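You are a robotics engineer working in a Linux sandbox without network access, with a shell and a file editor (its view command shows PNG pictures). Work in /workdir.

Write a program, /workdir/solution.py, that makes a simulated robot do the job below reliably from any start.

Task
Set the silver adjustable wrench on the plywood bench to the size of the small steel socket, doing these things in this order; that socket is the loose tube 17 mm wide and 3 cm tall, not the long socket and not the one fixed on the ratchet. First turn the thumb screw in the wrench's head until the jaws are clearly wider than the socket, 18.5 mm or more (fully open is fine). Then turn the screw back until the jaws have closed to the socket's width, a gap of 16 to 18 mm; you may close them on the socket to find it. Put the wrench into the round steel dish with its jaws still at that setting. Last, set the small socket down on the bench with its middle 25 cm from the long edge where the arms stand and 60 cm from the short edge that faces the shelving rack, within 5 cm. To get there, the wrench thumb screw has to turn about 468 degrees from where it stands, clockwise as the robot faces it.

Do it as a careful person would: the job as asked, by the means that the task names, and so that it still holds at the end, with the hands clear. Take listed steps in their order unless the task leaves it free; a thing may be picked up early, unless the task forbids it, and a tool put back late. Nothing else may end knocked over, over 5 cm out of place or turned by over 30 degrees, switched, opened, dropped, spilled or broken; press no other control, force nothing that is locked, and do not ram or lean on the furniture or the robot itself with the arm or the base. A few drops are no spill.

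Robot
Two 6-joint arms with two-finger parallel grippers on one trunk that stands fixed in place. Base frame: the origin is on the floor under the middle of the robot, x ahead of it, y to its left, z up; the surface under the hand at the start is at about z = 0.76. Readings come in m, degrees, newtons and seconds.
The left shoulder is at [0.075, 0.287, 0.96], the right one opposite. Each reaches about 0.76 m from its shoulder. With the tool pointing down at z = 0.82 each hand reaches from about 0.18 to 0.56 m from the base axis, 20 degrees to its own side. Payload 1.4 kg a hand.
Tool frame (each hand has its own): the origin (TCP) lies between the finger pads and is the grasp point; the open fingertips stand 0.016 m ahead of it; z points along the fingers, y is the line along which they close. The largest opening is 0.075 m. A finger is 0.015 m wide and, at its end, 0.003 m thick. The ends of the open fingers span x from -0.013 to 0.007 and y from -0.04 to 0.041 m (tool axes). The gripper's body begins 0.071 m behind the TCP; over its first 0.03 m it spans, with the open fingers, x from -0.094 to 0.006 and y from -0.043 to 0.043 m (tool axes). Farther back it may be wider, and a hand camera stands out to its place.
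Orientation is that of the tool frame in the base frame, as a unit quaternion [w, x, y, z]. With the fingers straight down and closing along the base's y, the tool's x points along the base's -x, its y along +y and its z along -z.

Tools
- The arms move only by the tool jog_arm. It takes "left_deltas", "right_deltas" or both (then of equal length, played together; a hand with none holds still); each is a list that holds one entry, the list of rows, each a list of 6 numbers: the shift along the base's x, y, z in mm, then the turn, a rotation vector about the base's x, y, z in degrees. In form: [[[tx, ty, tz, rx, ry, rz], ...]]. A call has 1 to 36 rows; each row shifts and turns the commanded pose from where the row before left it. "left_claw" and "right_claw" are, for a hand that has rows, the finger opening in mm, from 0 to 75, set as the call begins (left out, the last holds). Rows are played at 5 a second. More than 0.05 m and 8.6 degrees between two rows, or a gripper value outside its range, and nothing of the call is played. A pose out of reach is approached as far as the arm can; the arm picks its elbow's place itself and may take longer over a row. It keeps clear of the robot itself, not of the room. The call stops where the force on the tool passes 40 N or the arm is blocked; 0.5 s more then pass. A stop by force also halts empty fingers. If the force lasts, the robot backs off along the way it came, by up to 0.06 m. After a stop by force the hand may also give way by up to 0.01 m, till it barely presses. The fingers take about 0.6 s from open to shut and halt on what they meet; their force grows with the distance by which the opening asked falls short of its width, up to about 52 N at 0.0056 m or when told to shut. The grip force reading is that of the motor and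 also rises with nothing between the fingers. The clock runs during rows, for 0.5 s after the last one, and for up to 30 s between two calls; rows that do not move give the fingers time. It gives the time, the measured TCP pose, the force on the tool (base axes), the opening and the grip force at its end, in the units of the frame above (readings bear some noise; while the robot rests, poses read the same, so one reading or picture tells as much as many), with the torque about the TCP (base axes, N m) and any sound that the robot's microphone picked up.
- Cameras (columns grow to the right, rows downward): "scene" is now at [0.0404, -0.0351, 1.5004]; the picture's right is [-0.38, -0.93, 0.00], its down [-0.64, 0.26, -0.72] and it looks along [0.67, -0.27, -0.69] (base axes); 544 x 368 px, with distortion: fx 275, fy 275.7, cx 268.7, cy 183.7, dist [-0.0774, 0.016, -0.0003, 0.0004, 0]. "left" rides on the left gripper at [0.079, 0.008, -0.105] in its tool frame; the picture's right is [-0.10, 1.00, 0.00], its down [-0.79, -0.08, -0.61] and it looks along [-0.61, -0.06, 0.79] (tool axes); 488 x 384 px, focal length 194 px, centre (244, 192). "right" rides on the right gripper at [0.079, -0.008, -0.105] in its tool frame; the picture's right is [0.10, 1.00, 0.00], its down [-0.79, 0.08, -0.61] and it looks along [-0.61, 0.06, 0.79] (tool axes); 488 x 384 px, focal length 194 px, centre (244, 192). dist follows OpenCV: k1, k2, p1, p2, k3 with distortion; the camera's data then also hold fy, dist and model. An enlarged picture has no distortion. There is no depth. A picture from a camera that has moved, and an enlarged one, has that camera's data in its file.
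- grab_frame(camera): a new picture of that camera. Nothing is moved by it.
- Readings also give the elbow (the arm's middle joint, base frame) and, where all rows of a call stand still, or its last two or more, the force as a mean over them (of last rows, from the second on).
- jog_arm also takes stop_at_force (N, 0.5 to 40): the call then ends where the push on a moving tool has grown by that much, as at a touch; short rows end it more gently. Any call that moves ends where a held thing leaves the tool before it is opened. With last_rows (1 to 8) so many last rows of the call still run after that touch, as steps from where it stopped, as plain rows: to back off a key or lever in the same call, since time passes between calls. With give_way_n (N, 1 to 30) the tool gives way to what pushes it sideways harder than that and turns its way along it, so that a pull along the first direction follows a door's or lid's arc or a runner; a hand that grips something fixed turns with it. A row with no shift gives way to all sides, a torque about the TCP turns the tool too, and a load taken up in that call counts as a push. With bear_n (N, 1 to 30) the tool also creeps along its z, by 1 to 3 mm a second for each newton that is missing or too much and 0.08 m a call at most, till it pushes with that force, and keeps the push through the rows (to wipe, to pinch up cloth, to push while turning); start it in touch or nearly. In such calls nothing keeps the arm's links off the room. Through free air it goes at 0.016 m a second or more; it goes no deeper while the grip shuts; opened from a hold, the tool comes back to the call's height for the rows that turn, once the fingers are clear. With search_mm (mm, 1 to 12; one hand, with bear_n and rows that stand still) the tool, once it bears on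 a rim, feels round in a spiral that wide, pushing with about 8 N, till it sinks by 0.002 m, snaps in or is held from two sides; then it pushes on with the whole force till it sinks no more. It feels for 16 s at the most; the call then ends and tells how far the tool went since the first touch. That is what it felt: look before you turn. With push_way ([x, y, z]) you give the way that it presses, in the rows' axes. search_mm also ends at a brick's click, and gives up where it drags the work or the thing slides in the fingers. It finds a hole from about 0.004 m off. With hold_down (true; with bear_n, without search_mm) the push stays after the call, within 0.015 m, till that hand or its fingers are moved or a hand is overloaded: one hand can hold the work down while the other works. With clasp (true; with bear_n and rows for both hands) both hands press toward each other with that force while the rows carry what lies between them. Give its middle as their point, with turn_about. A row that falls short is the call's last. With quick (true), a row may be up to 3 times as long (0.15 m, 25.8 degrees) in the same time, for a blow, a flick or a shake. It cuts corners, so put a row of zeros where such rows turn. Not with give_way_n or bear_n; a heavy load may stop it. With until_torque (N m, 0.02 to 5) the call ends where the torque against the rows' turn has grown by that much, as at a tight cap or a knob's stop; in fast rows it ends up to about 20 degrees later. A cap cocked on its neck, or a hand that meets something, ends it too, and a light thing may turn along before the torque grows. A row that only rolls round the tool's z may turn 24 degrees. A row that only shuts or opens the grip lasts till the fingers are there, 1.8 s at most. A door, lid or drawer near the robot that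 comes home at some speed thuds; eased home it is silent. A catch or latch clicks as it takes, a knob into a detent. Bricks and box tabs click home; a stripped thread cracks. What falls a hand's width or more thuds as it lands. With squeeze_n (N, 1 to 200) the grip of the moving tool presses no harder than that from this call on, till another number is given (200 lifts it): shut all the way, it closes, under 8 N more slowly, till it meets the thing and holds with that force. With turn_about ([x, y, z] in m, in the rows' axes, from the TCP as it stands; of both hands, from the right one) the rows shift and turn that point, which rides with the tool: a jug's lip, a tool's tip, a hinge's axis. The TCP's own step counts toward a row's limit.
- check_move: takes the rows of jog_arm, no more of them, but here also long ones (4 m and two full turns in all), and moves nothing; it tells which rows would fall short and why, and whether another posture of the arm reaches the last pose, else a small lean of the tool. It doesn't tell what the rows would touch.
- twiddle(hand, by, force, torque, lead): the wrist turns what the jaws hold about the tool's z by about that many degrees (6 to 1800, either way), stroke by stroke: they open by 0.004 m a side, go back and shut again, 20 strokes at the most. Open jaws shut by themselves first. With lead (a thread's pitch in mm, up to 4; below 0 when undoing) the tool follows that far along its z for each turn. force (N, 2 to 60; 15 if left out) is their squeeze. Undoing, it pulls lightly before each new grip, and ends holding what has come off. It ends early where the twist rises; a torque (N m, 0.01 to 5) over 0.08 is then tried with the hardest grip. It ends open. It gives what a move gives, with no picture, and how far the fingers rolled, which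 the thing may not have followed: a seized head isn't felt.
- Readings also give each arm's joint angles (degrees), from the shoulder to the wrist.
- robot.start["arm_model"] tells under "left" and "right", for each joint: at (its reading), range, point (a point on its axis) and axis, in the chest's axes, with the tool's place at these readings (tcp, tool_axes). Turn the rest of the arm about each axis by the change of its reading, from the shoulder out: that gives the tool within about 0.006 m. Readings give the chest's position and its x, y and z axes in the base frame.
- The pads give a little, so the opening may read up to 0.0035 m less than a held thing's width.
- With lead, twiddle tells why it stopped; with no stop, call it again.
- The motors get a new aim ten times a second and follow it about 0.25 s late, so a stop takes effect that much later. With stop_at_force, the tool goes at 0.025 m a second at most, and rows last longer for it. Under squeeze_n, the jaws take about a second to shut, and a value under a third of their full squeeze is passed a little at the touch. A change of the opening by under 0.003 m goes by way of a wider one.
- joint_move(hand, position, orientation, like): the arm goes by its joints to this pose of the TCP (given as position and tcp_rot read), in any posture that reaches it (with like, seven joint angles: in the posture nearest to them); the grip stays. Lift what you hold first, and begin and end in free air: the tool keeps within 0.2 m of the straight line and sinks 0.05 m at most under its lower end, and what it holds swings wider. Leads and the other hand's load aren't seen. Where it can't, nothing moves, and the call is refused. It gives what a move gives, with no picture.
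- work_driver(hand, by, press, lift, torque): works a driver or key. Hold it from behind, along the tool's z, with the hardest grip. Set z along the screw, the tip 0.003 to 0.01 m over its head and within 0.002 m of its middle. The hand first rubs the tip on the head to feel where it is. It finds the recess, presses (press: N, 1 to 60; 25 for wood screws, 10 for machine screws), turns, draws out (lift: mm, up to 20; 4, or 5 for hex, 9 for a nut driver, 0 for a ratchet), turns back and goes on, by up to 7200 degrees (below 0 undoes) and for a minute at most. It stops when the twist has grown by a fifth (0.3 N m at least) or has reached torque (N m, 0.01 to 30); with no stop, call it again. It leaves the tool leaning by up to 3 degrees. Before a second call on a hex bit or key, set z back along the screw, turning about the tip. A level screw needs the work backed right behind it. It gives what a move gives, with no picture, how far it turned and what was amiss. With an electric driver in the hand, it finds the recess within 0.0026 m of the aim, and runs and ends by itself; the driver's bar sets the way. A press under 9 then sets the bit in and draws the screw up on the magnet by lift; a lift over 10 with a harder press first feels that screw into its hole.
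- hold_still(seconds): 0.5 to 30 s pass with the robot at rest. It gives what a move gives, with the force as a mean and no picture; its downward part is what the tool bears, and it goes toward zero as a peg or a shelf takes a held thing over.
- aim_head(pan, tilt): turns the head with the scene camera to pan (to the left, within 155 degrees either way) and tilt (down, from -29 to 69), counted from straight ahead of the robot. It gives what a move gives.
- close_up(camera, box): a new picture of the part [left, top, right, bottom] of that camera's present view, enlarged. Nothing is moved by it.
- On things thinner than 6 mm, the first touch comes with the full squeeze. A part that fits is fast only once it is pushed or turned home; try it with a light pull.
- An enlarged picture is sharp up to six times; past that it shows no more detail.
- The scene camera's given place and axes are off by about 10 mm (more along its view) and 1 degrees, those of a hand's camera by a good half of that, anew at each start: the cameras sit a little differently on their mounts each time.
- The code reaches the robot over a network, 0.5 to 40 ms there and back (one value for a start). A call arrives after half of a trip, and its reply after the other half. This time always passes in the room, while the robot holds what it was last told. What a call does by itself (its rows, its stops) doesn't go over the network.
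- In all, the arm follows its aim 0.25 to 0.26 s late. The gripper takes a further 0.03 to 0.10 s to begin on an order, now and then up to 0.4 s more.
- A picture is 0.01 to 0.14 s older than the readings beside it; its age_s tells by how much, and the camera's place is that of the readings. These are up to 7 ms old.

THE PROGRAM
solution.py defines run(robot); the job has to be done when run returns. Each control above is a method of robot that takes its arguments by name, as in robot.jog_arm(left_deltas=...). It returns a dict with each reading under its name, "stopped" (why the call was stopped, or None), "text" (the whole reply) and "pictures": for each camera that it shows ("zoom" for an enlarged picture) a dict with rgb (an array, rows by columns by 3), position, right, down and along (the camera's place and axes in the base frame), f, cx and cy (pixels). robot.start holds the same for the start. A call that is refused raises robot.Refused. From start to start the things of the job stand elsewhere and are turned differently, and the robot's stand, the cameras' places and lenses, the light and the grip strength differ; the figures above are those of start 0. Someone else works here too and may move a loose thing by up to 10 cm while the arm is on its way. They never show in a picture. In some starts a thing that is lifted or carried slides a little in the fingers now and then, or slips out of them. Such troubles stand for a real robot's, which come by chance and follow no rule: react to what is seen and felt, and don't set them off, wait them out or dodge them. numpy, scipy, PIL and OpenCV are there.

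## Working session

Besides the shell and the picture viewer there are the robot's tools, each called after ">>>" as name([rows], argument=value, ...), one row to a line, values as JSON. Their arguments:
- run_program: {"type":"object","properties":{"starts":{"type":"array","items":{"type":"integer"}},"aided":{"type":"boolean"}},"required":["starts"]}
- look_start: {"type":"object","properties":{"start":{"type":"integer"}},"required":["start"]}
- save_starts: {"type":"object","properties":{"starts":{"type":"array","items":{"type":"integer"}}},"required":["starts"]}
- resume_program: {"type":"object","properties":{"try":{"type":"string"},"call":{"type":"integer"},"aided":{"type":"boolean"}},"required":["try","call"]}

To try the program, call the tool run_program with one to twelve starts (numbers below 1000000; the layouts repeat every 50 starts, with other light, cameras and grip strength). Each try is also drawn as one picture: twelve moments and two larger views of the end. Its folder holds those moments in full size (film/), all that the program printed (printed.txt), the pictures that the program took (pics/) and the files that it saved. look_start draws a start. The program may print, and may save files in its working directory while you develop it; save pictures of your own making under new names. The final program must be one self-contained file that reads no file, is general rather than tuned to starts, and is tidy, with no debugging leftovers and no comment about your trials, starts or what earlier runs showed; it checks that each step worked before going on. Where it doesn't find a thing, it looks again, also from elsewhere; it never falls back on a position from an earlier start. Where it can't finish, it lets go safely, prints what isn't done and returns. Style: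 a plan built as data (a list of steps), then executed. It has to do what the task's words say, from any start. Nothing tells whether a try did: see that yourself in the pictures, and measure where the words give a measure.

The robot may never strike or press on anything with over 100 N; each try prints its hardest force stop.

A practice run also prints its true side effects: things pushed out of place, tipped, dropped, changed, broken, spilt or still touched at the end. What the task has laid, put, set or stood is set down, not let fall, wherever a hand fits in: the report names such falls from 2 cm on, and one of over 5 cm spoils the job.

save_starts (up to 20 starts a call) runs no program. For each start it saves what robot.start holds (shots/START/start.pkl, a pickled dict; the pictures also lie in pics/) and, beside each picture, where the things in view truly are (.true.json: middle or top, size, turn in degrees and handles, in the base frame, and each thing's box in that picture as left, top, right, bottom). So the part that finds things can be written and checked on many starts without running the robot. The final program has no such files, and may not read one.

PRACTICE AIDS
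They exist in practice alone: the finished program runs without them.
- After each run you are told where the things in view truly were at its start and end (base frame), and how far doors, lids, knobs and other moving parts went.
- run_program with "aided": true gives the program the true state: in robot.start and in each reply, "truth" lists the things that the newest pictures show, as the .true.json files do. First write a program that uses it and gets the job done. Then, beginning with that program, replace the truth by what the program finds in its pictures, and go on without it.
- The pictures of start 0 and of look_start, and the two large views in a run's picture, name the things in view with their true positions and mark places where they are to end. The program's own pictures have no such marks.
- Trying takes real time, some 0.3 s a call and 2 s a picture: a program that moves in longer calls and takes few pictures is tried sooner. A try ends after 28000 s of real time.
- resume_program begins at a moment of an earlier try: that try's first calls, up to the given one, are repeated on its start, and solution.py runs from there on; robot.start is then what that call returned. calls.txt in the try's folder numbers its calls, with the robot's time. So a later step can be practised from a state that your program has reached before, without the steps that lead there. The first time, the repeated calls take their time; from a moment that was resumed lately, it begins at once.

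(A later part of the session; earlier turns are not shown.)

```bash
cd /workdir/dev; cat src/c_arm.py src/d_plan.py
```

```text
# ---------------------------------------------------------------- arms

SHOULDER_OUT, UPPER_ARM, FOREARM, ELBOW_KINK, HAND_LINK = 0.020, 0.264, 0.2522, 13.76, 0.0739
WRIST_TO_TCP = np.array([0.044, 0, 0.1664])
# Swing, shoulder, elbow, wrist up and down, wrist sideways, roll.
JOINT_LOW = np.array([-140, -85, 33, -85, -85, -115])
JOINT_HIGH = np.array([140, 115, 170, 85, 85, 115])
JOINT_EASE = np.array([20, 20, 22, 10, 10, 20])     # a joint is at ease this far from its limits
OPEN, SHUT = 0.040, 0.0


class Arm:
    """One arm with its hand camera. Its joints stick, so moves are checked against the readings."""

    def __init__(self, robot, side):
        self.robot, self.side, self.reading = robot, side, robot.start
        points = np.array(robot.start["arm_model"][side]["point"]) + robot.start["chest position"]
        self.base = np.array([*points[0, :2], points[1, 2]])
        self.aim = self.pose
        self.resting_view = View(robot.start["pictures"][side])
        self.stated_mount = self.mount = np.linalg.inv(self.pose) @ self.resting_view.camera
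        self.parked = False
        self.load = None
        self.lag = np.zeros(3)

    @property
    def pose(self):
        pose = frame(self.reading[self.side + "_position"])
        pose[:3, :3] = Rotation.from_quat(np.roll(self.reading[self.side + "_tcp_rot"], -1)).as_matrix()
        return pose

    @property
    def opening(self):
        return self.reading[self.side + "_opening"]

    def joints_for(self, poses):
        """Joint angles for one or many tool poses; out of reach, the elbow comes out straight."""
        flat = poses.reshape(-1, 4, 4)
        wrist = flat[:, :3, 3] - flat[:, :3, :3] @ WRIST_TO_TCP - self.base
        swing = np.arctan2(wrist[:, 1], wrist[:, 0])
        hand = Rotation.from_matrix(flat[:, :3, :3] @ frame(pitch=-90)[:3, :3])
        dip, side, roll = (Rotation.from_rotvec(np.outer(-swing, [0, 0, 1])) * hand).as_euler("YZX").T
        out = np.hypot(wrist[:, 0], wrist[:, 1]) - SHOULDER_OUT - HAND_LINK * np.cos(dip)
        up = wrist[:, 2] + HAND_LINK * np.sin(dip)
        bend = np.arccos(np.clip((out ** 2 + up ** 2 - UPPER_ARM ** 2 - FOREARM ** 2)
                                 / (2 * UPPER_ARM * FOREARM), -1, 1))
        shoulder = np.arctan2(out, up) - np.arctan2(FOREARM * np.sin(bend), UPPER_ARM + FOREARM * np.cos(bend))
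        elbow = bend + np.radians(ELBOW_KINK)
        joints = np.stack([swing, shoulder, elbow, dip - shoulder - elbow + np.pi / 2, side, roll], 1)
        return np.degrees(joints).reshape(*poses.shape[:-2], 6)

    def pose_at(self, joints):
        swing, shoulder, elbow, wrist, side, roll = joints
        return (frame(self.base, swing) @ frame((SHOULDER_OUT, 0, 0), pitch=shoulder - 90)
                @ frame((UPPER_ARM, 0, 0), pitch=elbow - ELBOW_KINK)
                @ frame((FOREARM, 0, 0), pitch=wrist + ELBOW_KINK)
                @ frame((HAND_LINK, 0, 0), side, roll=roll) @ frame(pitch=90) @ frame(WRIST_TO_TCP))

    def ease(self, poses):
        """From 1, with all joints at ease, to below 0 where a pose is out of reach."""
        joints = self.joints_for(poses)
        return np.minimum((np.minimum(joints - JOINT_LOW, JOINT_HIGH - joints) / JOINT_EASE).min(-1), 1)

    def play(self, poses, opening=None):
        self.parked = False
        claw = {} if opening is None else {self.side + "_claw": opening / MM}
        for first in range(0, len(poses), 36):
            rows = []
            for pose in poses[first:first + 36]:
                rows.append(np.r_[(pose[:3, 3] - self.aim[:3, 3]) / MM, turn_between(self.aim, pose)].tolist())
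                self.aim = pose
            self.reading = self.robot.jog_arm(**{self.side + "_deltas": [rows]}, **claw)
            if self.reading["stopped"]:
                self.aim = self.pose
                raise Setback(f"the {self.side} arm stopped: {self.reading['stopped']}")

    def set_fingers(self, opening):
        self.play([self.aim] * 5, opening)

    def glide(self, *targets, step=0.015):
        """Move in straight lines, by step a row at most."""
        poses = [self.aim]
        for target in targets:
            start = poses[-1]
            shift, turn = target[:3, 3] - start[:3, 3], turn_between(start, target)
            count = int(max(np.linalg.norm(shift) / step, np.linalg.norm(turn) / 6)) + 1
            for part in np.arange(1, count + 1) / count:
                pose = frame(start[:3, 3] + part * shift)
                pose[:3, :3] = Rotation.from_rotvec(part * turn, degrees=True).as_matrix() @ start[:3, :3]
                poses.append(pose)
        self.play(poses[1:])

    def arc(self, start, end, step):
        """A path on which the joints turn evenly, no lower than a straight one, gentle at its ends."""
        first, last = self.joints_for(start), self.joints_for(end)

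        def path(count):
            poses = [start]
            for part in 0.5 - 0.5 * np.cos(np.linspace(0, np.pi, count + 1)[1:-1]):
                poses.append(self.pose_at(first + part * (last - first)))
                poses[-1][2, 3] = start[2, 3] + part * (end[2, 3] - start[2, 3])
            return poses + [end]

        trial = path(12)
        fastest = max(max(np.linalg.norm(b[:3, 3] - a[:3, 3]) / step, np.linalg.norm(turn_between(a, b)) / 7)
                      for a, b in zip(trial, trial[1:]))
        return path(int(12 * fastest) + 2)[1:]

    def travel(self, target, opening=None):
        self.play(self.arc(self.aim, target, 0.04), opening)

    def settle(self, target, slack, tries=6):
        """Shift the aim until the tool reads within slack (tool axes) of the target's place."""
        for _ in range(tries):
            miss = (target[:3, 3] - self.pose[:3, 3]) @ target[:3, :3]
            if (abs(miss) < slack).all():
                return
            self.glide(frame(target[:3, :3] @ np.where(abs(miss) < 0.6 * np.array(slack), 0, miss)) @ self.aim)

    def reach(self, target, slack=3 * MM):
        if self.ease(target) < 0:
            raise Setback(f"the place is out of the {self.side} arm's reach")
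        self.glide(target, step=0.01)
        self.settle(target, slack)

    def come_down(self, target):
        """Come to the target from above, allowing for how far the tool trailed the last time."""
        aim = frame(self.lag) @ target
        if np.linalg.norm(turn_between(self.aim, aim)) < 4:
            aim[:3, :3] = self.aim[:3, :3]
        above = raised(aim, 0.014)
        self.glide(raised(self.aim, above[2, 3] - self.aim[2, 3]), above, aim, step=0.008)
        self.lag = aim[:3, 3] - self.pose[:3, 3]

    def touch_down(self):
        """Lower the hand until it, or what it holds, bears lightly on what is under it."""
        for _ in range(25):
            before = self.pose[2, 3]
            self.glide(raised(self.aim, -4 * MM))
            height = self.pose[2, 3]
            if before - height < 1.2 * MM and height - self.aim[2, 3] > 9 * MM:
                return
        raise Setback("nothing was felt under the hand")

    def park(self):
        """Rise clear of the things and go aside, out of the scene camera's view."""
        if not self.parked:
            self.glide(raised(self.aim, max(0, BENCH_Z + 0.095 - self.aim[2, 3])))
            side = np.sign(self.base[1])
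            self.travel(frame((0.17, 0.47 * side, 1.0), 55 * side, 180))
            self.parked = True

    def view(self, points):
        """An enlarged picture that holds these points, and the tool's pose when it was taken."""
        self.resting_view.camera = self.pose @ self.mount
        box = self.resting_view.box_around(points)
        view = View(self.robot.close_up(camera=self.side, box=box)["pictures"]["zoom"])
        tool = view.camera @ np.linalg.inv(self.stated_mount)
        view.camera = tool @ self.mount
        return view, tool

    def sight_fingers(self):
        """Correct the camera's place by where it sees the fingers; tells whether it saw them."""
        edges = transform(self.pose, finger_outline(self.opening)[:, 0])
        offset = locate_fingers(*self.view(np.r_[edges + 0.012, edges - 0.012]), self.opening)
        if offset is not None:
            self.mount = np.linalg.inv(offset) @ self.mount
        return offset is not None


# ---------------------------------------------------------------- choosing holds and places

LOOK_HEIGHT = 0.07
Obstacle = namedtuple("Obstacle", "centre radius top")
Leg = namedtuple("Leg", "arm hold start end last")


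def tip_down(along, yaw, pitch, lean=0):
    """A tool pose whose fingertips stand with their lowest corner on the floor of the frame."""
    corner = 7 * MM * abs(np.sin(np.radians(pitch))) + OPEN / 3 * abs(np.sin(np.radians(lean)))
    return (frame((along, 0, corner), yaw, roll=lean) @ frame(pitch=180 - pitch)
            @ np.linalg.inv(FINGERTIP))


# Tool poses in the thing's frame, each with a cost for how awkward it is.
HOLDS = {
    "wrench": [(HANDLE @ tip_down(along, yaw, pitch, lean),
                (along - 0.032) / 0.015 + (pitch / 20) ** 2 + abs(lean) / 3)
               for along in (0.032, 0.046, 0.060) for yaw in (0, 180)
               for pitch in (-10, 0, 10, 20, 30) for lean in (-10, 0, 10)],
    "socket": [(tip_down(0.012 * np.sin(np.radians(pitch)) - 3 * MM, 0, pitch), (pitch / 20) ** 2)
               for pitch in (0, 10, 20, 28, 35)],
}
# Turns that leave a thing the same.
SPINS = {"wrench": np.eye(4)[None], "socket": np.array([frame(yaw=yaw) for yaw in range(0, 360, 15)])}
# The shut fingertip on the screw's crest, its y along the stroke that closes the jaws.
ON_SCREW = SCREW_CREST @ frame(pitch=183) @ np.linalg.inv(FINGERTIP)
# The wrench is longer than the dish is wide: its head goes to the floor, its tail over the rim.
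IN_DISH = frame((-0.050, 0, DISH_FLOOR), pitch=-16) @ frame((0.036, 0, 0)) @ np.linalg.inv(HANDLE)


def obstacles(things, *left_out):
    """Upright cylinders round the things."""
    found = []
    for name, pose in things.items():
        if name in left_out:
            continue
        if name == "wrench":
            spine = transform(pose @ HANDLE, [(along, 0, 0.011) for along in np.arange(-0.015, 0.11, 0.03)])
            found += [Obstacle(point[:2], 0.02, point[2]) for point in spine]
        else:
            rim = SHAPES[name].outline[0]
            found.append(Obstacle(pose[:2, 3], rim[0], BENCH_Z + rim[2]))
    return found


def room(poses, points, around):
    """For each pose, the least distance from these points of it to the obstacles."""
    points = transform(poses, points)
    least = np.ones(points.shape[:-2])
    for centre, radius, top in around:
        aside = np.hypot(points[..., 0] - centre[0], points[..., 1] - centre[1]) - radius
        least = np.minimum(least, np.maximum(aside, points[..., 2] - top).min(-1))
    return least


def footprint(name):
    return pieces(SHAPES[name].outline, 0.01)[:, 0] * [1, 1, 0]


def shortage(have, least, plenty):
    """A cost: nothing where there is plenty, infinite under the least that will do."""
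    return np.where(have < least, np.inf, 4 * np.clip((plenty - have) / (plenty - least), 0, 1) ** 2)


def strain(arm, tools, around):
    """The cost of bringing the open hand down to each of these poses."""
    ease = np.minimum(arm.ease(tools), np.minimum(arm.ease(raised(tools, 0.04)), arm.ease(backed(tools, LOOK_HEIGHT))))
    pitch = np.degrees(np.arcsin(np.clip(-tools[..., 2, 0], -1, 1)))
    cost = shortage(ease, 0, 1) + shortage(np.minimum(38 - pitch, pitch + 27), 0, 15) / 2
    cost[np.isfinite(cost)] += shortage(room(tools[np.isfinite(cost)], hand_points(OPEN), around), 0.006, 0.035)
    return cost


def crowding(name, poses, things, bench):
    """The cost of laying a thing on the bench at each of these poses."""
    from_edge = transform(np.linalg.inv(bench) @ poses, footprint(name))[..., 0].min(-1)
    return (shortage(room(poses, footprint(name), obstacles(things, name)), 0.025, 0.07)
            + shortage(from_edge, 0.03, 0.07))


def first_leg(name, goals, goal_costs, things, bench, arms, held=None):
    """The best way to take a thing to one of the goals, or to a place from which that is possible.

    With held, a leg whose hold has been taken already, only the place is chosen anew.
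    """
    holds, hold_costs = (np.array(column) for column in zip(*HOLDS[name]))
    relays = np.array([frame((x, y, BENCH_Z), yaw) for x in np.arange(0.30, 0.52, 0.05)
                       for y in np.arange(-0.15, 0.16, 0.06)
                       for yaw in (range(0, 360, 30) if SHAPES[name].turns else [0])])
    relay_costs = crowding(name, relays, things, bench)
    ends = np.r_[goals, relays[np.isfinite(relay_costs)]]
    end_costs = np.r_[goal_costs, relay_costs[np.isfinite(relay_costs)]]
    around = obstacles(things, name)

    def table(arm, places):
        """Costs by place, spin and hold. A place above the bench lies in the dish."""
        tools = places[:, None, None] @ SPINS[name][:, None] @ holds
        in_dish = places[:, 2, 3] > BENCH_Z + DISH_FLOOR
        costs = np.empty(tools.shape[:3])
        for chosen, near in ((~in_dish, around), (in_dish, obstacles(things, name, "dish"))):
            if chosen.any():
                costs[chosen] = strain(arm, tools[chosen], near)
        return costs

    puts = [table(arm, ends) for arm in arms]
    onward = np.full(len(ends), 100.0)
    for put in (put.min(1) for put in puts):
        finish = (put[:len(goals)] + goal_costs[:, None]).min(0) + hold_costs
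        onward = np.minimum(onward, 6 + (put + finish).min(1))
    onward[:len(goals)] = 0
    best, leg = np.inf if held else 100.0, None
    for arm, put in zip(arms, puts):
        if held:
            take = np.where((holds == held.hold).all((1, 2)) & (arm is held.arm), 0, np.inf)[None]
        else:
            take = table(arm, things[name][None])[0] + hold_costs
        total = put + take.min(0) + (end_costs + onward)[:, None, None]
        end, spin, hold = np.unravel_index(total.argmin(), total.shape)
        if total.min() < best:
            best = total.min()
            leg = Leg(arm, holds[hold], things[name] @ SPINS[name][take[:, hold].argmin()],
                      ends[end] @ SPINS[name][spin], end < len(goals))
    if leg is None:
        raise Setback(f"neither arm has a way to move the {name}")
    return leg


def work_places(arm):
    """Poses of the wrench in which a stroke over the screw needs only the arm's swing."""
    inward = -np.sign(arm.base[1])
    return np.array([frame((*arm.base[:2], BENCH_Z), inward * swing) @ frame((out, 0, 0))
                     for swing in range(-10, 66, 5) for out in (0.37, 0.40, 0.43, 0.46)])


def suits_stroking(arm, wrench, around):
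    outward = transform(np.linalg.inv(level(wrench)), arm.base)[:2] * -1
    return (0.33 < np.linalg.norm(outward) < 0.485 and abs(bearing(outward)) < 17
            and room(wrench, footprint("wrench"), around) > 0.022
            and room(wrench @ ON_SCREW, hand_points(SHUT), around) > 0.015)
```

```bash
cd /workdir/dev; cat src/e_job.py
```

```text
# ---------------------------------------------------------------- the job

HEAD_POSES = ((0, 58), (-14, 54), (14, 62))
SPOTS = [(x, y) for x in (0.36, 0.47, 0.60) for y in (-0.45, -0.26, -0.07, 0.12, 0.31)]
HOVER = 4 * MM                      # the fingertip waits this far above the screw
PRESS = 10 * MM                     # and is then aimed this much lower
OPENING, CLOSING = -1, 1            # the way along the wrench's y in which a stroke goes
STROKE_START = {OPENING: 0.0, CLOSING: 0.3 * MM}
STROKE_END = {OPENING: 4.0 * MM, CLOSING: 5.0 * MM}


def over_crest(tool, wrench):
    """Where the fingertip is, seen from the crest of the thumb screw."""
    return (np.linalg.inv(wrench @ SCREW_CREST) @ tool @ FINGERTIP)[:3, 3]


class Job:
    def __init__(self, robot):
        self.robot = robot
        self.arms = [Arm(robot, "left"), Arm(robot, "right")]
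        self.scene = self.bench = None
        self.scene_error = np.eye(4)
        self.things = {}
        self.wrench_stowed = False
        self.setting = None

    # ------------------------------------------------------------ looking

    def calibrate(self):
        """Find where each hand camera sits, from its picture of the fingers."""
        for arm in self.arms:
            for shift in ((0, 0, 0), (0.05, 0.05, -0.05), (0.03, -0.1, 0), (-0.05, 0.05, 0.03)):
                arm.glide(frame(shift) @ arm.aim)
                arm.set_fingers(0.06)
                if arm.sight_fingers():
                    break
            else:
                raise Setback(f"the {arm.side} camera does not show its fingers")

    def find_bench(self, head_poses=HEAD_POSES):
        """Find the bench's edges. Its top is level and of known height, which trues the camera."""
        self.park()
        for pan, tilt in head_poses:
            self.robot.aim_head(pan=pan, tilt=tilt)
            self.scene = View(self.robot.grab_frame(camera="scene")["pictures"]["scene"])
            bench = locate_bench(self.scene)
            if bench is not None:
                about_camera = frame(self.scene.camera[:3, 3])
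                upright = frame()
                upright[:3, :3] = level(bench)[:3, :3] @ bench[:3, :3].T
                upright = about_camera @ upright @ np.linalg.inv(about_camera)
                self.scene_error = raised(upright, BENCH_Z - (upright @ bench)[2, 3])
                self.bench = self.scene_error @ bench
                return
        raise Setback("the bench's edges were not found")

    def survey(self):
        """Find the things with the scene camera, turning the head if some stay hidden."""
        self.park()
        for turn in range(len(HEAD_POSES)):
            if turn:
                self.find_bench(HEAD_POSES[turn:])
            missing = self.scan()
            if not missing:
                return
        raise Setback(f"the {missing} was not found")

    def scan(self):
        """Look where each thing last was, then all over the bench's front; tells what is missing."""
        views, found = {}, []
        for name in SHAPES:
            if name == "wrench" and self.wrench_stowed:
                found.append(name)
                continue
            last = self.things[name][:2, 3] if name in self.things else np.mean(SPOTS, 0)
            for spot in sorted(SPOTS, key=lambda spot: np.linalg.norm(spot - last) - 0.1 * (spot in views)):
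                near = frame((*spot, BENCH_Z))
                if spot not in views:
                    views[spot] = self.enlarge(near)
                for other in found:
                    views[spot].hide(transform(self.things[other], SHAPES[other].outline), 6 * MM)
                seen = locate(views[spot], name, near, 0.28, height_doubt=1 * MM)
                if seen:
                    self.note(name, seen.pose)
                    found.append(name)
                    break
            else:
                return name
        return None

    def enlarge(self, near):
        """A close-up by the scene camera, without the floor and the things at the bench's back."""
        box = self.scene.box_around(transform(near, circle(0.21, 0)))
        view = View(self.robot.close_up(camera="scene", box=box)["pictures"]["zoom"], self.scene_error)
        for strip in ((-0.03, -0.4), (0.54, 1.2)):
            view.hide(transform(self.bench, [(x, y, 0) for x in strip for y in (-0.1, -1.4)]), 0)
        return view

    def note(self, name, pose):
        pose = frame((*pose[:2, 3], BENCH_Z), bearing(pose[:3, 0]))
        if name == "dish" and self.wrench_stowed:
            self.things["wrench"] = frame(pose[:3, 3] - self.things[name][:3, 3]) @ self.things["wrench"]
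        self.things[name] = pose

    def look(self, arm, name, near, reach):
        """Find a thing near where it is expected, with the hand camera."""
        outline = SHAPES[name].outline
        for margin in (reach + 5 * MM, reach + 0.03):
            view, tool = arm.view(transform(near, (outline[:, None] + circle(margin, 0, 8)).reshape(-1, 3)))
            view.hide_hand(tool, arm.opening)
            seen = locate(view, name, near, margin - 5 * MM, 15)
            if seen:
                return seen
        raise Setback(f"the {name} is not where it was")

    def approach(self, arm, name, pose, hold, opening):
        """Come near a thing in two stages, finding it anew at each; gives its pose."""
        self.park(but=arm)
        arm.travel(backed(pose @ hold, LOOK_HEIGHT), opening)
        seen = self.look(arm, name, pose, 0.03).pose
        self.agree_with_hand(frame((*(seen[:2, 3] - pose[:2, 3]), 0)))
        arm.reach(backed(seen @ hold, 0.04 if name == "socket" else 0.028))
        return self.look(arm, name, seen, 0.012).pose

    def agree_with_hand(self, shift):
        """Shift all that the scene camera has seen to where the hand camera finds it."""
        self.scene_error, self.bench = shift @ self.scene_error, shift @ self.bench
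        self.things = {name: shift @ pose for name, pose in self.things.items()}

    def look_round(self, arm, name, hold):
        """See what stands near the loaded hand; gives the names of the things seen."""
        under = frame((*arm.pose[:2, 3], BENCH_Z))
        view, tool = arm.view(transform(under, circle(0.15, 0.03)))
        view.hide_hand(tool, arm.opening)
        load = tool @ np.linalg.inv(hold)
        view.hide(transform(load, SHAPES[name].outline[8:15] if name == "wrench" else SHAPES[name].outline), 6 * MM)
        names = []
        for other in ("dish", "socket"):
            seen = locate(view, other, under, 0.16) if other != name else None
            if seen:
                self.note(other, seen.pose)
                names.append(other)
        return names

    # ------------------------------------------------------------ moving things

    def park(self, but=None):
        for arm in self.arms:
            if arm is not but:
                arm.park()

    def pick(self, name, leg):
        arm = leg.arm
        pose = self.approach(arm, name, leg.start, leg.hold, OPEN)
        arm.reach(backed(pose @ leg.hold, 0.012))
        arm.glide(backed(arm.aim, -6 * MM))
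        arm.touch_down()
        arm.load = name, leg._replace(start=pose, end=pose)
        arm.set_fingers(SHUT)
        self.check_grip(arm, name)

    def check_grip(self, arm, name):
        if not 0.010 < arm.opening < 0.021:
            raise Setback(f"the {name} is not in the fingers")

    def carry(self, name, leg):
        """Take the load over the leg's end, as low as the things on the way allow."""
        arm, end = leg.arm, leg.end @ leg.hold
        points = np.r_[hand_points(OPEN), transform(np.linalg.inv(leg.hold), footprint(name))]
        lift = arm.aim[2, 3] - BENCH_Z - leg.hold[2, 3]
        for height in (0.025, 0.038, 0.050, 0.062, LOOK_HEIGHT):
            start = raised(arm.aim, max(0, height - lift))
            path = arm.arc(start, raised(end, height), 0.025)
            if room(np.array(path), points, obstacles(self.things, name)).min() > 0.018:
                break
        arm.glide(start, step=0.01)
        arm.play(path)
        self.check_grip(arm, name)

    def set_down(self, name, leg):
        arm = leg.arm
        arm.reach(raised(leg.end @ leg.hold, 0.014))
        arm.touch_down()
        self.check_grip(arm, name)
        self.release(arm)
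        self.things[name] = leg.end

    def release(self, arm):
        arm.set_fingers(OPEN)
        arm.load = None
        arm.glide(raised(arm.aim, 0.05), step=0.01)

    def move(self, name, goals):
        """Take a thing to one of goals(), or as far as one hand can; tells whether it got there."""
        leg = first_leg(name, *goals(), self.things, self.bench, self.arms)
        self.pick(name, leg)
        for _ in range(4):
            leg = first_leg(name, *goals(), self.things, self.bench, self.arms, leg)
            self.carry(name, leg)
            before = dict(self.things)
            in_sight = self.look_round(leg.arm, name, leg.hold)
            if all(apart(before[other], self.things[other]) < 0.02 for other in in_sight):
                break
        if leg.end[2, 3] > BENCH_Z + DISH_FLOOR:
            if "dish" not in in_sight:
                raise Setback("the dish is not where it was")
            leg = leg._replace(end=frame(self.things["dish"][:3, 3] - before["dish"][:3, 3]) @ leg.end)
        self.set_down(name, leg)
        return leg.last

    def let_go(self):
        """Set whatever a hand still holds down where it came from, and take both hands away."""
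        self.setting = None
        for arm in self.arms:
            if arm.load and arm.opening > 0.004:
                name, back = arm.load
                if apart(arm.pose, back.end @ back.hold) > 0.02:
                    self.carry(name, back)
                arm.touch_down()
                self.release(arm)
            arm.load = None
        self.park()

    # ------------------------------------------------------------ the thumb screw

    def lay_out_wrench(self):
        """Lay the wrench where an arm can stroke its screw; gives that arm."""
        def goals():
            places = [work_places(arm) for arm in self.arms]
            costs = [crowding("wrench", poses, self.things, self.bench) + extra
                     + strain(arm, poses @ ON_SCREW, obstacles(self.things, "wrench"))
                     for arm, poses, extra in zip(self.arms, places, (3, 0))]
            return np.concatenate(places), np.concatenate(costs)

        for _ in range(4):
            self.survey()
            for arm in self.arms[::-1]:
                if suits_stroking(arm, self.things["wrench"], obstacles(self.things, "wrench")):
                    return arm
            self.move("wrench", goals)
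        raise Setback("the wrench could not be laid out for turning")

    def inspect(self, arm, wrench):
        """The wrench's pose and gap, seen from just above the screw."""
        for margin in (0.008, 0.02):
            head = np.r_[WRENCH_BODY[WRENCH_BODY[:, 1] < 0.03], transform(HANDLE, [(0.04, 0, 0.008)])]
            view, tool = arm.view(transform(wrench, (head[:, None] + circle(margin, 0, 8)).reshape(-1, 3)))
            view.hide_hand(tool, arm.opening)
            seen = locate(view, "wrench", wrench, margin, 12)
            if seen and seen.gap is not None:
                return seen
        raise Setback("the wrench's jaws are not in sight")

    def feel_for_screw(self):
        """Touch the screw once: the camera judges distance less well than the fingertip does."""
        arm = self.lay_out_wrench()
        wrench = self.approach(arm, "wrench", self.things["wrench"], ON_SCREW, SHUT)
        arm.reach(raised(wrench @ ON_SCREW, 0.012), np.array([3, 1, 4]) * MM)
        arm.touch_down()
        wrench = self.inspect(arm, wrench).pose
        sight = FINGERTIP[:3, 3] - arm.mount[:3, 3]
        shift = -sight / sight[2] * over_crest(arm.pose, wrench)[2]
        if np.linalg.norm(shift) > 0.012:
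            raise Setback("the fingertip did not come down on the screw")
        arm.mount = frame(shift) @ arm.mount
        return arm, frame(arm.pose[:3, :3] @ shift) @ wrench

    def hover(self, arm, wrench):
        """Bring the fingertip just over the screw; gives the wrench as it is seen from there."""
        for _ in range(6):
            arm.come_down(raised(wrench @ ON_SCREW, HOVER))
            seen = self.inspect(arm, wrench)
            wrench = seen.pose
            if (abs(over_crest(arm.pose, wrench) - [0, 0, HOVER]) < np.array([4, 4, 2.2]) * MM).all():
                return seen
        raise Setback("the fingertip does not get over the screw")

    def set_jaws(self, least, most):
        """Roll the screw with the fingertip until the gap lies between least and most."""
        arm, wrench = self.setting or self.feel_for_screw()
        for _ in range(30):
            wrench, gap = self.hover(arm, wrench)
            self.setting = arm, wrench
            if least <= gap <= most:
                self.note("wrench", wrench)
                return
            if room(wrench, footprint("wrench"), obstacles(self.things, "wrench")) < 0.012:
                raise Setback("the wrench has slid close to another thing")
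            self.stroke(arm, wrench, CLOSING if gap > most else OPENING)
        raise Setback("the screw does not follow the fingertip")

    def stroke(self, arm, wrench, way):
        """Set the fingertip lightly on the screw's crest and push it on until it rolls off."""
        def progress():
            return way * over_crest(arm.pose, wrench)[1]

        def push(distance):
            arm.glide(frame(way * distance * wrench[:3, 1]) @ arm.aim, step=2 * MM)

        for _ in range(5):
            if abs(STROKE_START[way] - progress()) < 0.45 * MM:
                break
            push(STROKE_START[way] - progress())
        arm.glide(raised(arm.aim, -PRESS), step=0.006)
        start, pushed = progress(), 0
        for distance in np.array([8, 3, 3, 3]) * MM:
            if not -2 * MM < progress() < STROKE_END[way]:
                break
            push(distance)
            pushed += distance
        push(progress() - start - pushed)

    # ------------------------------------------------------------ putting away

    def stow_wrench(self):
        def goals():
            poses = np.array([self.things["dish"] @ frame(yaw=yaw) @ IN_DISH for yaw in range(0, 360, 10)])
            tails = transform(poses @ HANDLE, [(WRENCH_TAIL, 0, 0)])[:, 0, :2]
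            return poses, shortage(np.linalg.norm(tails - self.things["socket"][:2, 3], axis=1), 0.03, 0.13)

        self.setting = None
        for _ in range(3):
            self.survey()
            if self.move("wrench", goals):
                self.wrench_stowed = True
                return
        raise Setback("the wrench did not get to the dish")

    def place_socket(self, from_long_edge, from_short_edge):
        def spot():
            return self.bench @ frame((from_long_edge, -from_short_edge, 0))

        def goals():
            return spot()[None], np.zeros(1)

        for _ in range(5):
            self.survey()
            if apart(self.things["socket"], spot()) < 0.022:
                return
            self.move("socket", goals)
        raise Setback("the socket did not get to its place")


# ---------------------------------------------------------------- the plan

Step = namedtuple("Step", "words action arguments")
PLAN = [
    Step("calibrate the hand cameras", Job.calibrate, ()),
    Step("find the bench", Job.find_bench, ()),
    Step("open the jaws", Job.set_jaws, (0.0198, 0.0225)),
    Step("close the jaws to the socket's width", Job.set_jaws, (0.0165, 0.0173)),
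    Step("put the wrench into the dish", Job.stow_wrench, ()),
    Step("set the socket down at its place", Job.place_socket, (0.25, 0.60)),
    Step("take the hands away", Job.park, ()),
]
ATTEMPTS = 6


def attempt(words, action, job, *arguments):
    """Tells whether the action went through."""
    try:
        action(job, *arguments)
        return True
    except (Setback, job.robot.Refused) as trouble:
        print(f"Setback while trying to {words}: {trouble}")
        return False


def run(robot):
    job = Job(robot)
    for index, step in enumerate(PLAN):
        for _ in range(ATTEMPTS):
            if attempt(step.words, step.action, job, *step.arguments):
                break
            any(attempt("let go", Job.let_go, job) for _ in range(3))
        else:
            print("Not done: " + "; ".join(left.words for left in PLAN[index:]))
            return
    print("Done.")
```

```bash
cd /workdir/dev; cat dbg.py build.sh sub.py sh.py lib.py t4.py
```

```text
# ================= development logging (not part of the final program)
import pickle, traceback
np.set_printoptions(precision=1, suppress=True, linewidth=200)
class _D: truth = {}; shots = []; clock = 0; raw = []; keep = True; vary = True
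class _Robot:
    def __init__(s, r):
        s._r = r; s.start = dict(r.start); s.Refused = r.Refused; s.n = 0
        s._take(r.start)
    def _take(s, o):
        for t in o.get('truth') or []: _D.truth[t['name']] = t
        _D.clock = o.get('clock', _D.clock)
    def __getattr__(s, k):
        f = getattr(s._r, k)
        def g(**a):
            o = f(**a); s._take(o); s.n += 1; _D.n = s.n
            if k == 'jog_arm':
                ex = [l for l in o['text'].split('\n') if l and not l.startswith(('clock', 'left_', 'right_', 'chest', 'head', 'left joints', 'right joints'))]
                ex = [l for l in ex if not l.startswith(('stops so', 'stopped in'))]
                if o['stopped'] or ex or max(np.linalg.norm(o[q + '_contact_force']) for q in ('left', 'right')) > 22: _p('>>', o['stopped'], ex, o['left_contact_force'], o['right_contact_force'], o['left_joint angles'], o['right_joint angles'])
            return o
        return g
_LOG = []
def _p(*a): _LOG.append(' '.join([f'{_D.clock:6.1f} #{getattr(_D, "n", 0)}'] + [str(x) for x in a]))
_print = print
def print(*a):
    _p('PRINT', *a); _print(f'{_D.clock:.0f}', *a)
def _true(name):
    t = _D.truth.get({'wrench': 'adjustable wrench', 'dish': 'steel parts dish', 'socket': 'small 7/16 inch socket'}[name])
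    if t is None: return None
    if name == 'wrench': return frame([*t['centre'][:2], BENCH_Z], t['yaw']) @ frame((0.039, 0.001, 0), 115)
    return frame([*t['centre'][:2], BENCH_Z])
def _tgap():
    t = _D.truth.get('wrench thumb screw')
    return float('nan') if t is None else t['now'] * 3.4 / 360
_vi = View.__init__
def _vinit(s, picture, correction=np.eye(4)):
    _vi(s, picture, correction); s.rgb = picture['rgb']; s.pic = picture
View.__init__ = _vinit
_fo = fit_outline
def fit_outline(view, image, outline, *a):
    f = _fo(view, image, outline, *a); _D.last = (f, outline(f.values).mean(1)); return f
def _shot(view, label):
    im = np.ascontiguousarray(view.rgb[..., ::-1]).copy()
    if _D.last:
        f, P = _D.last
        for u, g, s in zip(view.project(P), f.on_edge, f.seen):
            if abs(u).max() < 3000: cv2.circle(im, tuple(int(k) for k in np.round(u * 8)), 6, (0, 200, 0) if g else (0, 0, 255) if s else (255, 0, 0), -1, cv2.LINE_AA, 3)
    cv2.putText(im, f'{_D.clock:.0f} {label}', (5, 20), 0, 0.6, (0, 0, 255), 2)
    _D.shots.append((label, cv2.imencode('.jpg', im, [1, 88])[1]))
_lo = locate
def locate(view, name, near, reach, *a, **k):
    _D.last = None
    r = _lo(view, name, near, reach, *a, **k); t = _true(name); f = _D.last and _D.last[0]
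    who = sys._getframe(1).f_code.co_name
    q = f'{f.seen.mean():.2f} {share(f):.2f}' if f else '-'
    if r is None:
        if who != 'look_round': _p(who, name, 'NOT FOUND', q)
    else:
        d = '' if t is None else f'err {(r.pose[:3,3]-t[:3,3])*1000}' + (f' yaw {(bearing(r.pose[:3,0])-bearing(t[:3,0])+180)%360-180:.1f}' if name == 'wrench' else '')
        _p(who, name, q, r.pose[:3, 3] * 1000, d, (f'gap {r.gap*1000:.2f} true {_tgap():.2f}' if r.gap else ''))
    if r is not None or who != 'look_round': _shot(view, f'{who} {name} {q}' + ('' if r else ' NO'))
    if who in ('look', 'inspect', 'look_round') and (r is None or _D.keep): _D.raw.append((who, name, view.pic, view.camera, view.clear.astype(np.uint8), near, reach, _tgap()))
    return r
import sys
_sf = Arm.sight_fingers
def _sfw(s, *a):
    r = _sf(s, *a); _p('fingers', s.side, r, (np.linalg.inv(s.stated_mount) @ s.mount)[:3, 3] * 1000); return r
Arm.sight_fingers = _sfw
_fl = first_leg
def first_leg(name, *a):
    l = _fl(name, *a); A = l.start @ l.hold; B = l.end @ l.hold
    _p('leg', name, l.arm.side, A[:3, 3] * 1000, f'p{np.degrees(np.arcsin(-A[2,0])):.0f} y{bearing(-A[:3,0]):.0f} ->', B[:3, 3] * 1000, f'p{np.degrees(np.arcsin(-B[2,0])):.0f} y{bearing(-B[:3,0]):.0f}', 'last' if l.last else 'VIA'); return l
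_gl = Arm.glide
def _glw(s, *t, **k):
    _gl(s, *t, **k); who = sys._getframe(1).f_code.co_name
    if getattr(_D, 'crest', None) is not None:
        _D.trace.append((who, over_crest(s.aim, _D.crest) * 1000, over_crest(s.pose, _D.crest) * 1000, _tgap() * 360 / 3.4, s.reading[s.side + '_contact_force'][2]))
    elif who == 'touch_down': _D.td.append(f'{(s.aim[2,3]-BENCH_Z)*1000:.1f}>{(s.pose[2,3]-BENCH_Z)*1000:.1f}')
Arm.glide = _glw
_td = Arm.touch_down
def _tdw(s):
    _D.td = [f'{(s.aim[2,3]-BENCH_Z)*1000:.1f}>{(s.pose[2,3]-BENCH_Z)*1000:.1f}']
    try: _td(s)
    finally: _p('touch', ' '.join(_D.td), s.reading[s.side + '_contact_force'])
Arm.touch_down = _tdw
_se = Arm.set_fingers
def _sew(s, o):
    _se(s, o); _p('fingers to', o, s.opening, 'at', s.pose[:3, 3] * 1000, 'aim', (s.aim[:3, 3] - s.pose[:3, 3]) * 1000)
Arm.set_fingers = _sew
_st = Job.stroke
_D.rec = []; _rng = np.random.default_rng()
def _stw(s, arm, wrench, way):
    global PRESS
    if _D.vary: PRESS = _rng.choice([7.5, 9, 11, 13]) * MM
    _D.crest = wrench; _D.trace = []; a0 = _tgap() * 360 / 3.4; h = over_crest(arm.pose, wrench) * 1000
    try: return _st(s, arm, wrench, way)
    finally:
        _D.crest = None; T = _D.trace; i = [t[0] for t in T].index('stroke') if any(t[0] == 'stroke' for t in T) else 0
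        if T:
            _D.rec.append(dict(side=arm.side, way=way, press=PRESS, hover=h, T=T, i=i, a0=a0))
            _p('  stroke', way, f'p{PRESS*1000:.0f} hover', h, i, 'land', T[i][2], f'Fz {T[i][4]:.1f} y', np.array([way * t[2][1] for t in T[i + 1:]]), 'turn', np.array([-way * (t[3] - a0) for t in T[i:]]).round())
Job.stroke = _stw
_fs = Job.feel_for_screw
def _fsw(s):
    m = [a.mount.copy() for a in s.arms]; r = _fs(s); _p('feel', r[0].side, (r[0].mount - m[s.arms.index(r[0])])[:3, 3] * 1000); return r
Job.feel_for_screw = _fsw
_sd = Job.set_down
def _sdw(s, name, leg):
    _sd(s, name, leg)
    if leg.end[2, 3] > BENCH_Z + DISH_FLOOR:
        view, tool = leg.arm.view(transform(s.things['dish'], circle(0.1, 0.03))); view.hide_hand(tool, leg.arm.opening)
        _D.last = None; _shot(view, 'indish'); _D.raw.append(('indish', name, view.pic, view.camera, view.clear.astype(np.uint8), leg.end, 0, _tgap()))
Job.set_down = _sdw
_run = run
def run(robot):
    try: _run(_Robot(robot))
    except Exception: print(traceback.format_exc())
    finally:
        _p('end', {k: {a: b for a, b in v.items() if a in ('centre', 'tilt', 'now', 'foot_top_z')} for k, v in _D.truth.items() if 'wrench' in k or 'dish' in k or 'small' in k})
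        pickle.dump(_D.rec, open('rec.pkl', 'wb'))
        open('log.txt', 'w').write('\n'.join(_LOG) + '\n')
        pickle.dump((_D.shots, _D.raw), open('shots.pkl', 'wb'))
#!/bin/bash
cd /workdir
cat dev/src/[a-y]_*.py > solution.py
[ "$1" = final ] || cat dev/dbg.py >> solution.py
python3 -m py_compile solution.py && wc -l solution.py
def sub(f,a,b):
    f='/workdir/dev/'+f; s=open(f).read(); assert s.count(a)==1,(f,a,s.count(a)); open(f,'w').write(s.replace(a,b))
def cut(f,a,b,new):
    f='/workdir/dev/'+f; s=open(f).read(); i=s.index(a); j=s.index(b,i) if b else len(s); open(f,'w').write(s[:i]+new+s[j:])
import sys,glob,pickle,cv2,re
sys.path.insert(0,'/workdir/dev');from mont import mont
ims=[]
for f in sorted(glob.glob(f'/workdir/runs/{sys.argv[1]}/**/shots.pkl',recursive=True)):
    S=[cv2.imdecode(j,1) for l,j in pickle.load(open(f,'rb'))[0] if re.search(sys.argv[2],l)]
    S=eval('S['+(sys.argv[3] if len(sys.argv)>3 else ':')+']')
    for im in S: cv2.putText(im,f.split('start')[1].split('/')[0],(5,45),0,0.6,(255,0,0),2)
    ims+=[cv2.resize(im,(488,int(im.shape[0]*488/im.shape[1]))) for im in S]
print(len(ims));n=len(ims);cols=3 if n<=6 else 4 if n<=12 else 5 if n<=20 else 6
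mont(ims[:30],cols,'/workdir/dev/m.png',min(1,1700/cols/488))
import sys,time,glob; sys.path.insert(0,'/workdir/dev')
from data import logs,bgr,lab,mont,vis,pickle
for f in sorted(glob.glob('/workdir/dev/src/[a-y]_*.py')): exec(compile(open(f).read(),f,'exec'))
np.set_printoptions(precision=4,suppress=True,linewidth=200)
def tool_of(e):
    st=e['state'];c=e['cam'];w,x,y,z=st[c+'_tcp_rot'];m=np.eye(4);m[:3,:3]=Rotation.from_quat([x,y,z,w]).as_matrix();m[:3,3]=st[c+'_position'];return m,st[c+'_opening']
def draw(view,P,im,col=(0,0,255)):
    for u in view.project(P.reshape(-1,3)):
        if np.abs(u).max()<5000: cv2.circle(im,tuple(int(k) for k in np.round(u*8)),6,col,-1,cv2.LINE_AA,3)
    return im
def truth_pose(T,name):
    T={t['name']:t for t in T}
    if name=='wrench' and 'adjustable wrench' in T:
        t=T['adjustable wrench'];return frame([*t['centre'][:2],BENCH_Z],t['yaw'])@frame((0.039,0.001,0),115)
    k={'dish':'steel parts dish','socket':'small 7/16 inch socket'}.get(name)
    if k in T: return frame([*T[k]['centre'][:2],BENCH_Z])
    if name=='bench' and 'plywood bench top' in T:
        t=T['plywood bench top'];return frame(t['top'],t['yaw']+90)@frame((-0.23,0.76,0))
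exec(open('/workdir/dev/lib.py').read())
from truths import truths
T=truths()
class Rb: pass
errs=[]
for s,t in T.items():
    rb=Rb();rb.start=pickle.load(open(f'/workdir/shots/{s}/start.pkl','rb'))
    job=Job(rb)
    errs.append([np.abs(a.pose_at(a.joints_for(a.pose))-a.pose).max() for a in job.arms]+[np.abs(np.abs(a.joints_for(a.pose))-np.abs(np.array(rb.start[a.side+'_joint angles'])[[0,1,3,4,5,6]]-[0,0,0,0,90,0])).max() for a in job.arms])
    job.things={n:truth_pose(t.values(),n) for n in SHAPES};job.bench=truth_pose(t.values(),'bench')
    out=[]
    def move(name,goals):
        t0=time.time();leg=first_leg(name,*goals(),job.things,job.bench,job.arms)
        a=leg.start@leg.hold;b=leg.end@leg.hold
        out.append(f"{name[0]}{leg.arm.side[0].upper()} p{np.degrees(np.arcsin(-a[2,0])):.0f}/{np.degrees(np.arcsin(-b[2,0])):.0f} l{np.degrees(np.arcsin(a[2,1])):.0f} e{leg.arm.ease(a):.1f}/{leg.arm.ease(b):.1f}"+('' if leg.last else ' VIA'))
        job.things[name]=leg.end;return leg.last
    job.move=move;job.survey=lambda:None
    try:
        arm=job.lay_out_wrench();out.append('['+arm.side+']');job.stow_wrench();job.place_socket(0.25,0.6)
    except Setback as e: out.append(str(e))
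    print(s,' | '.join(out))
print(np.max(errs,0))
```

```bash
cd /workdir; grep -v -e stroke -e inspect runs/016_start153/log.txt | cut -c1-220 | tail -42; python3 dev/sh.py '016_start15[39]' NO
```

```text
 324.7 #303 scan dish 1.00 0.99 [ 627.  -163.3  760.8] err [ 3.  12.7  0.8] 
 324.7 #304 scan wrench 1.00 0.98 [419.8 -81.4 760.6] err [ 3.8 14.2  0.6] yaw -0.2 gap 17.05 true 16.78
 324.7 #304 scan socket 1.00 1.00 [ 486.5 -129.9  759.9] err [ 4.5 14.1 -0.1] 
 324.7 #304 leg wrench right [414.3 -56.3 777.1] p20 y97 -> [ 631.2 -161.7  805.4] p36 y20 last
 333.2 #306 look wrench 1.00 0.67 [420.1 -81.5 758.4] err [ 4.1 14.2 -1.6] yaw 2.2 gap 17.59 true 16.78
 334.9 #308 look wrench NOT FOUND 1.00 0.59
 334.9 #309 look wrench NOT FOUND 1.00 0.59
 334.9 #309 PRINT Setback while trying to put the wrench into the dish: the wrench is not where it was
 344.2 #312 scan dish 1.00 0.99 [ 627.3 -163.3  760.8] err [ 3.3 12.7  0.8] 
 344.2 #313 scan wrench 1.00 0.99 [420.2 -81.5 760.7] err [ 4.1 14.2  0.7] yaw -0.2 gap 17.00 true 16.78
 344.2 #313 scan socket 1.00 1.00 [ 486.9 -129.9  759.9] err [ 4.9 14.1 -0.1] 
 344.2 #313 leg wrench right [414.6 -56.4 777.1] p20 y97 -> [ 631.5 -161.8  805.4] p36 y20 last
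 352.7 #315 look wrench 1.00 0.69 [419.8 -80.9 758.1] err [ 3.7 14.8 -1.9] yaw 2.4 gap 17.58 true 16.78
 356.7 #320 look wrench NOT FOUND 1.00 0.53
 356.7 #321 look wrench NOT FOUND 1.00 0.55
 356.7 #321 PRINT Setback while trying to put the wrench into the dish: the wrench is not where it was
 366.1 #324 scan dish 1.00 1.00 [ 627.  -162.8  760.8] err [ 3.  13.2  0.8] 
 366.1 #325 scan wrench 1.00 0.99 [419.7 -81.  760.7] err [ 3.7 14.7  0.7] yaw -0.3 gap 16.97 true 16.78
 366.1 #325 scan socket 1.00 1.00 [ 486.6 -129.4  759.9] err [ 4.6 14.6 -0.1] 
 366.1 #325 leg wrench right [414.2 -55.9 777.1] p20 y97 -> [ 631.2 -161.2  805.4] p36 y20 last
 374.4 #327 look wrench 1.00 0.68 [420.1 -81.5 758.4] err [ 4.  14.2 -1.6] yaw 2.3 gap 17.75 true 16.78
 376.1 #329 look wrench NOT FOUND 1.00 0.51
 376.1 #330 look wrench NOT FOUND 1.00 0.56
 376.1 #330 PRINT Setback while trying to put the wrench into the dish: the wrench is not where it was
 385.5 #333 scan dish 1.00 0.99 [ 627.2 -163.2  760.9] err [ 3.2 12.8  0.9] 
 385.5 #334 scan wrench 1.00 0.99 [420.1 -81.4 760.6] err [ 4.1 14.2  0.6] yaw -0.2 gap 17.01 true 16.78
 385.5 #334 scan socket 1.00 1.00 [ 486.8 -129.9  759.9] err [ 4.8 14.1 -0.1] 
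 385.5 #334 leg wrench right [414.6 -56.3 777.1] p20 y97 -> [ 631.4 -161.7  805.4] p36 y20 last
 393.8 #336 look wrench 1.00 0.66 [419.9 -81.7 758.4] err [ 3.8 14.  -1.6] yaw 2.4 gap 17.57 true 16.78
 396.2 #339 look wrench NOT FOUND 1.00 0.54
 396.2 #340 look wrench NOT FOUND 1.00 0.53
 396.2 #340 PRINT Setback while trying to put the wrench into the dish: the wrench is not where it was
 405.5 #343 scan dish 1.00 0.99 [ 627.2 -163.5  760.8] err [ 3.2 12.5  0.8] 
 405.5 #344 scan wrench 1.00 0.99 [419.8 -81.7 760.7] err [ 3.8 14.   0.7] yaw -0.2 gap 17.10 true 16.78
 405.5 #344 scan socket 1.00 1.00 [ 486.7 -130.1  759.9] err [ 4.7 13.9 -0.1] 
 405.5 #344 leg wrench right [414.3 -56.6 777.1] p20 y97 -> [ 631.4 -162.   805.4] p36 y20 last
 413.7 #346 look wrench 1.00 0.66 [420.2 -82.  758.6] err [ 4.1 13.6 -1.4] yaw 2.4 gap 17.72 true 16.78
 416.1 #349 look wrench NOT FOUND 1.00 0.57
 416.1 #350 look wrench NOT FOUND 1.00 0.67
 416.1 #350 PRINT Setback while trying to put the wrench into the dish: the wrench is not where it was
 425.4 #352 PRINT Not done: put the wrench into the dish; set the socket down at its place; take the hands away
 425.4 #352 end {'adjustable wrench': {'centre': [0.411, -0.057, 0.765], 'tilt': 1, 'foot_top_z': [0.757, 0.772]}, 'steel parts dish': {'centre': [0.624, -0.176, 0.781], 'tilt': 0, 'foot_top_z': [0.76, 0.802]}, 'small 7/
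24
```

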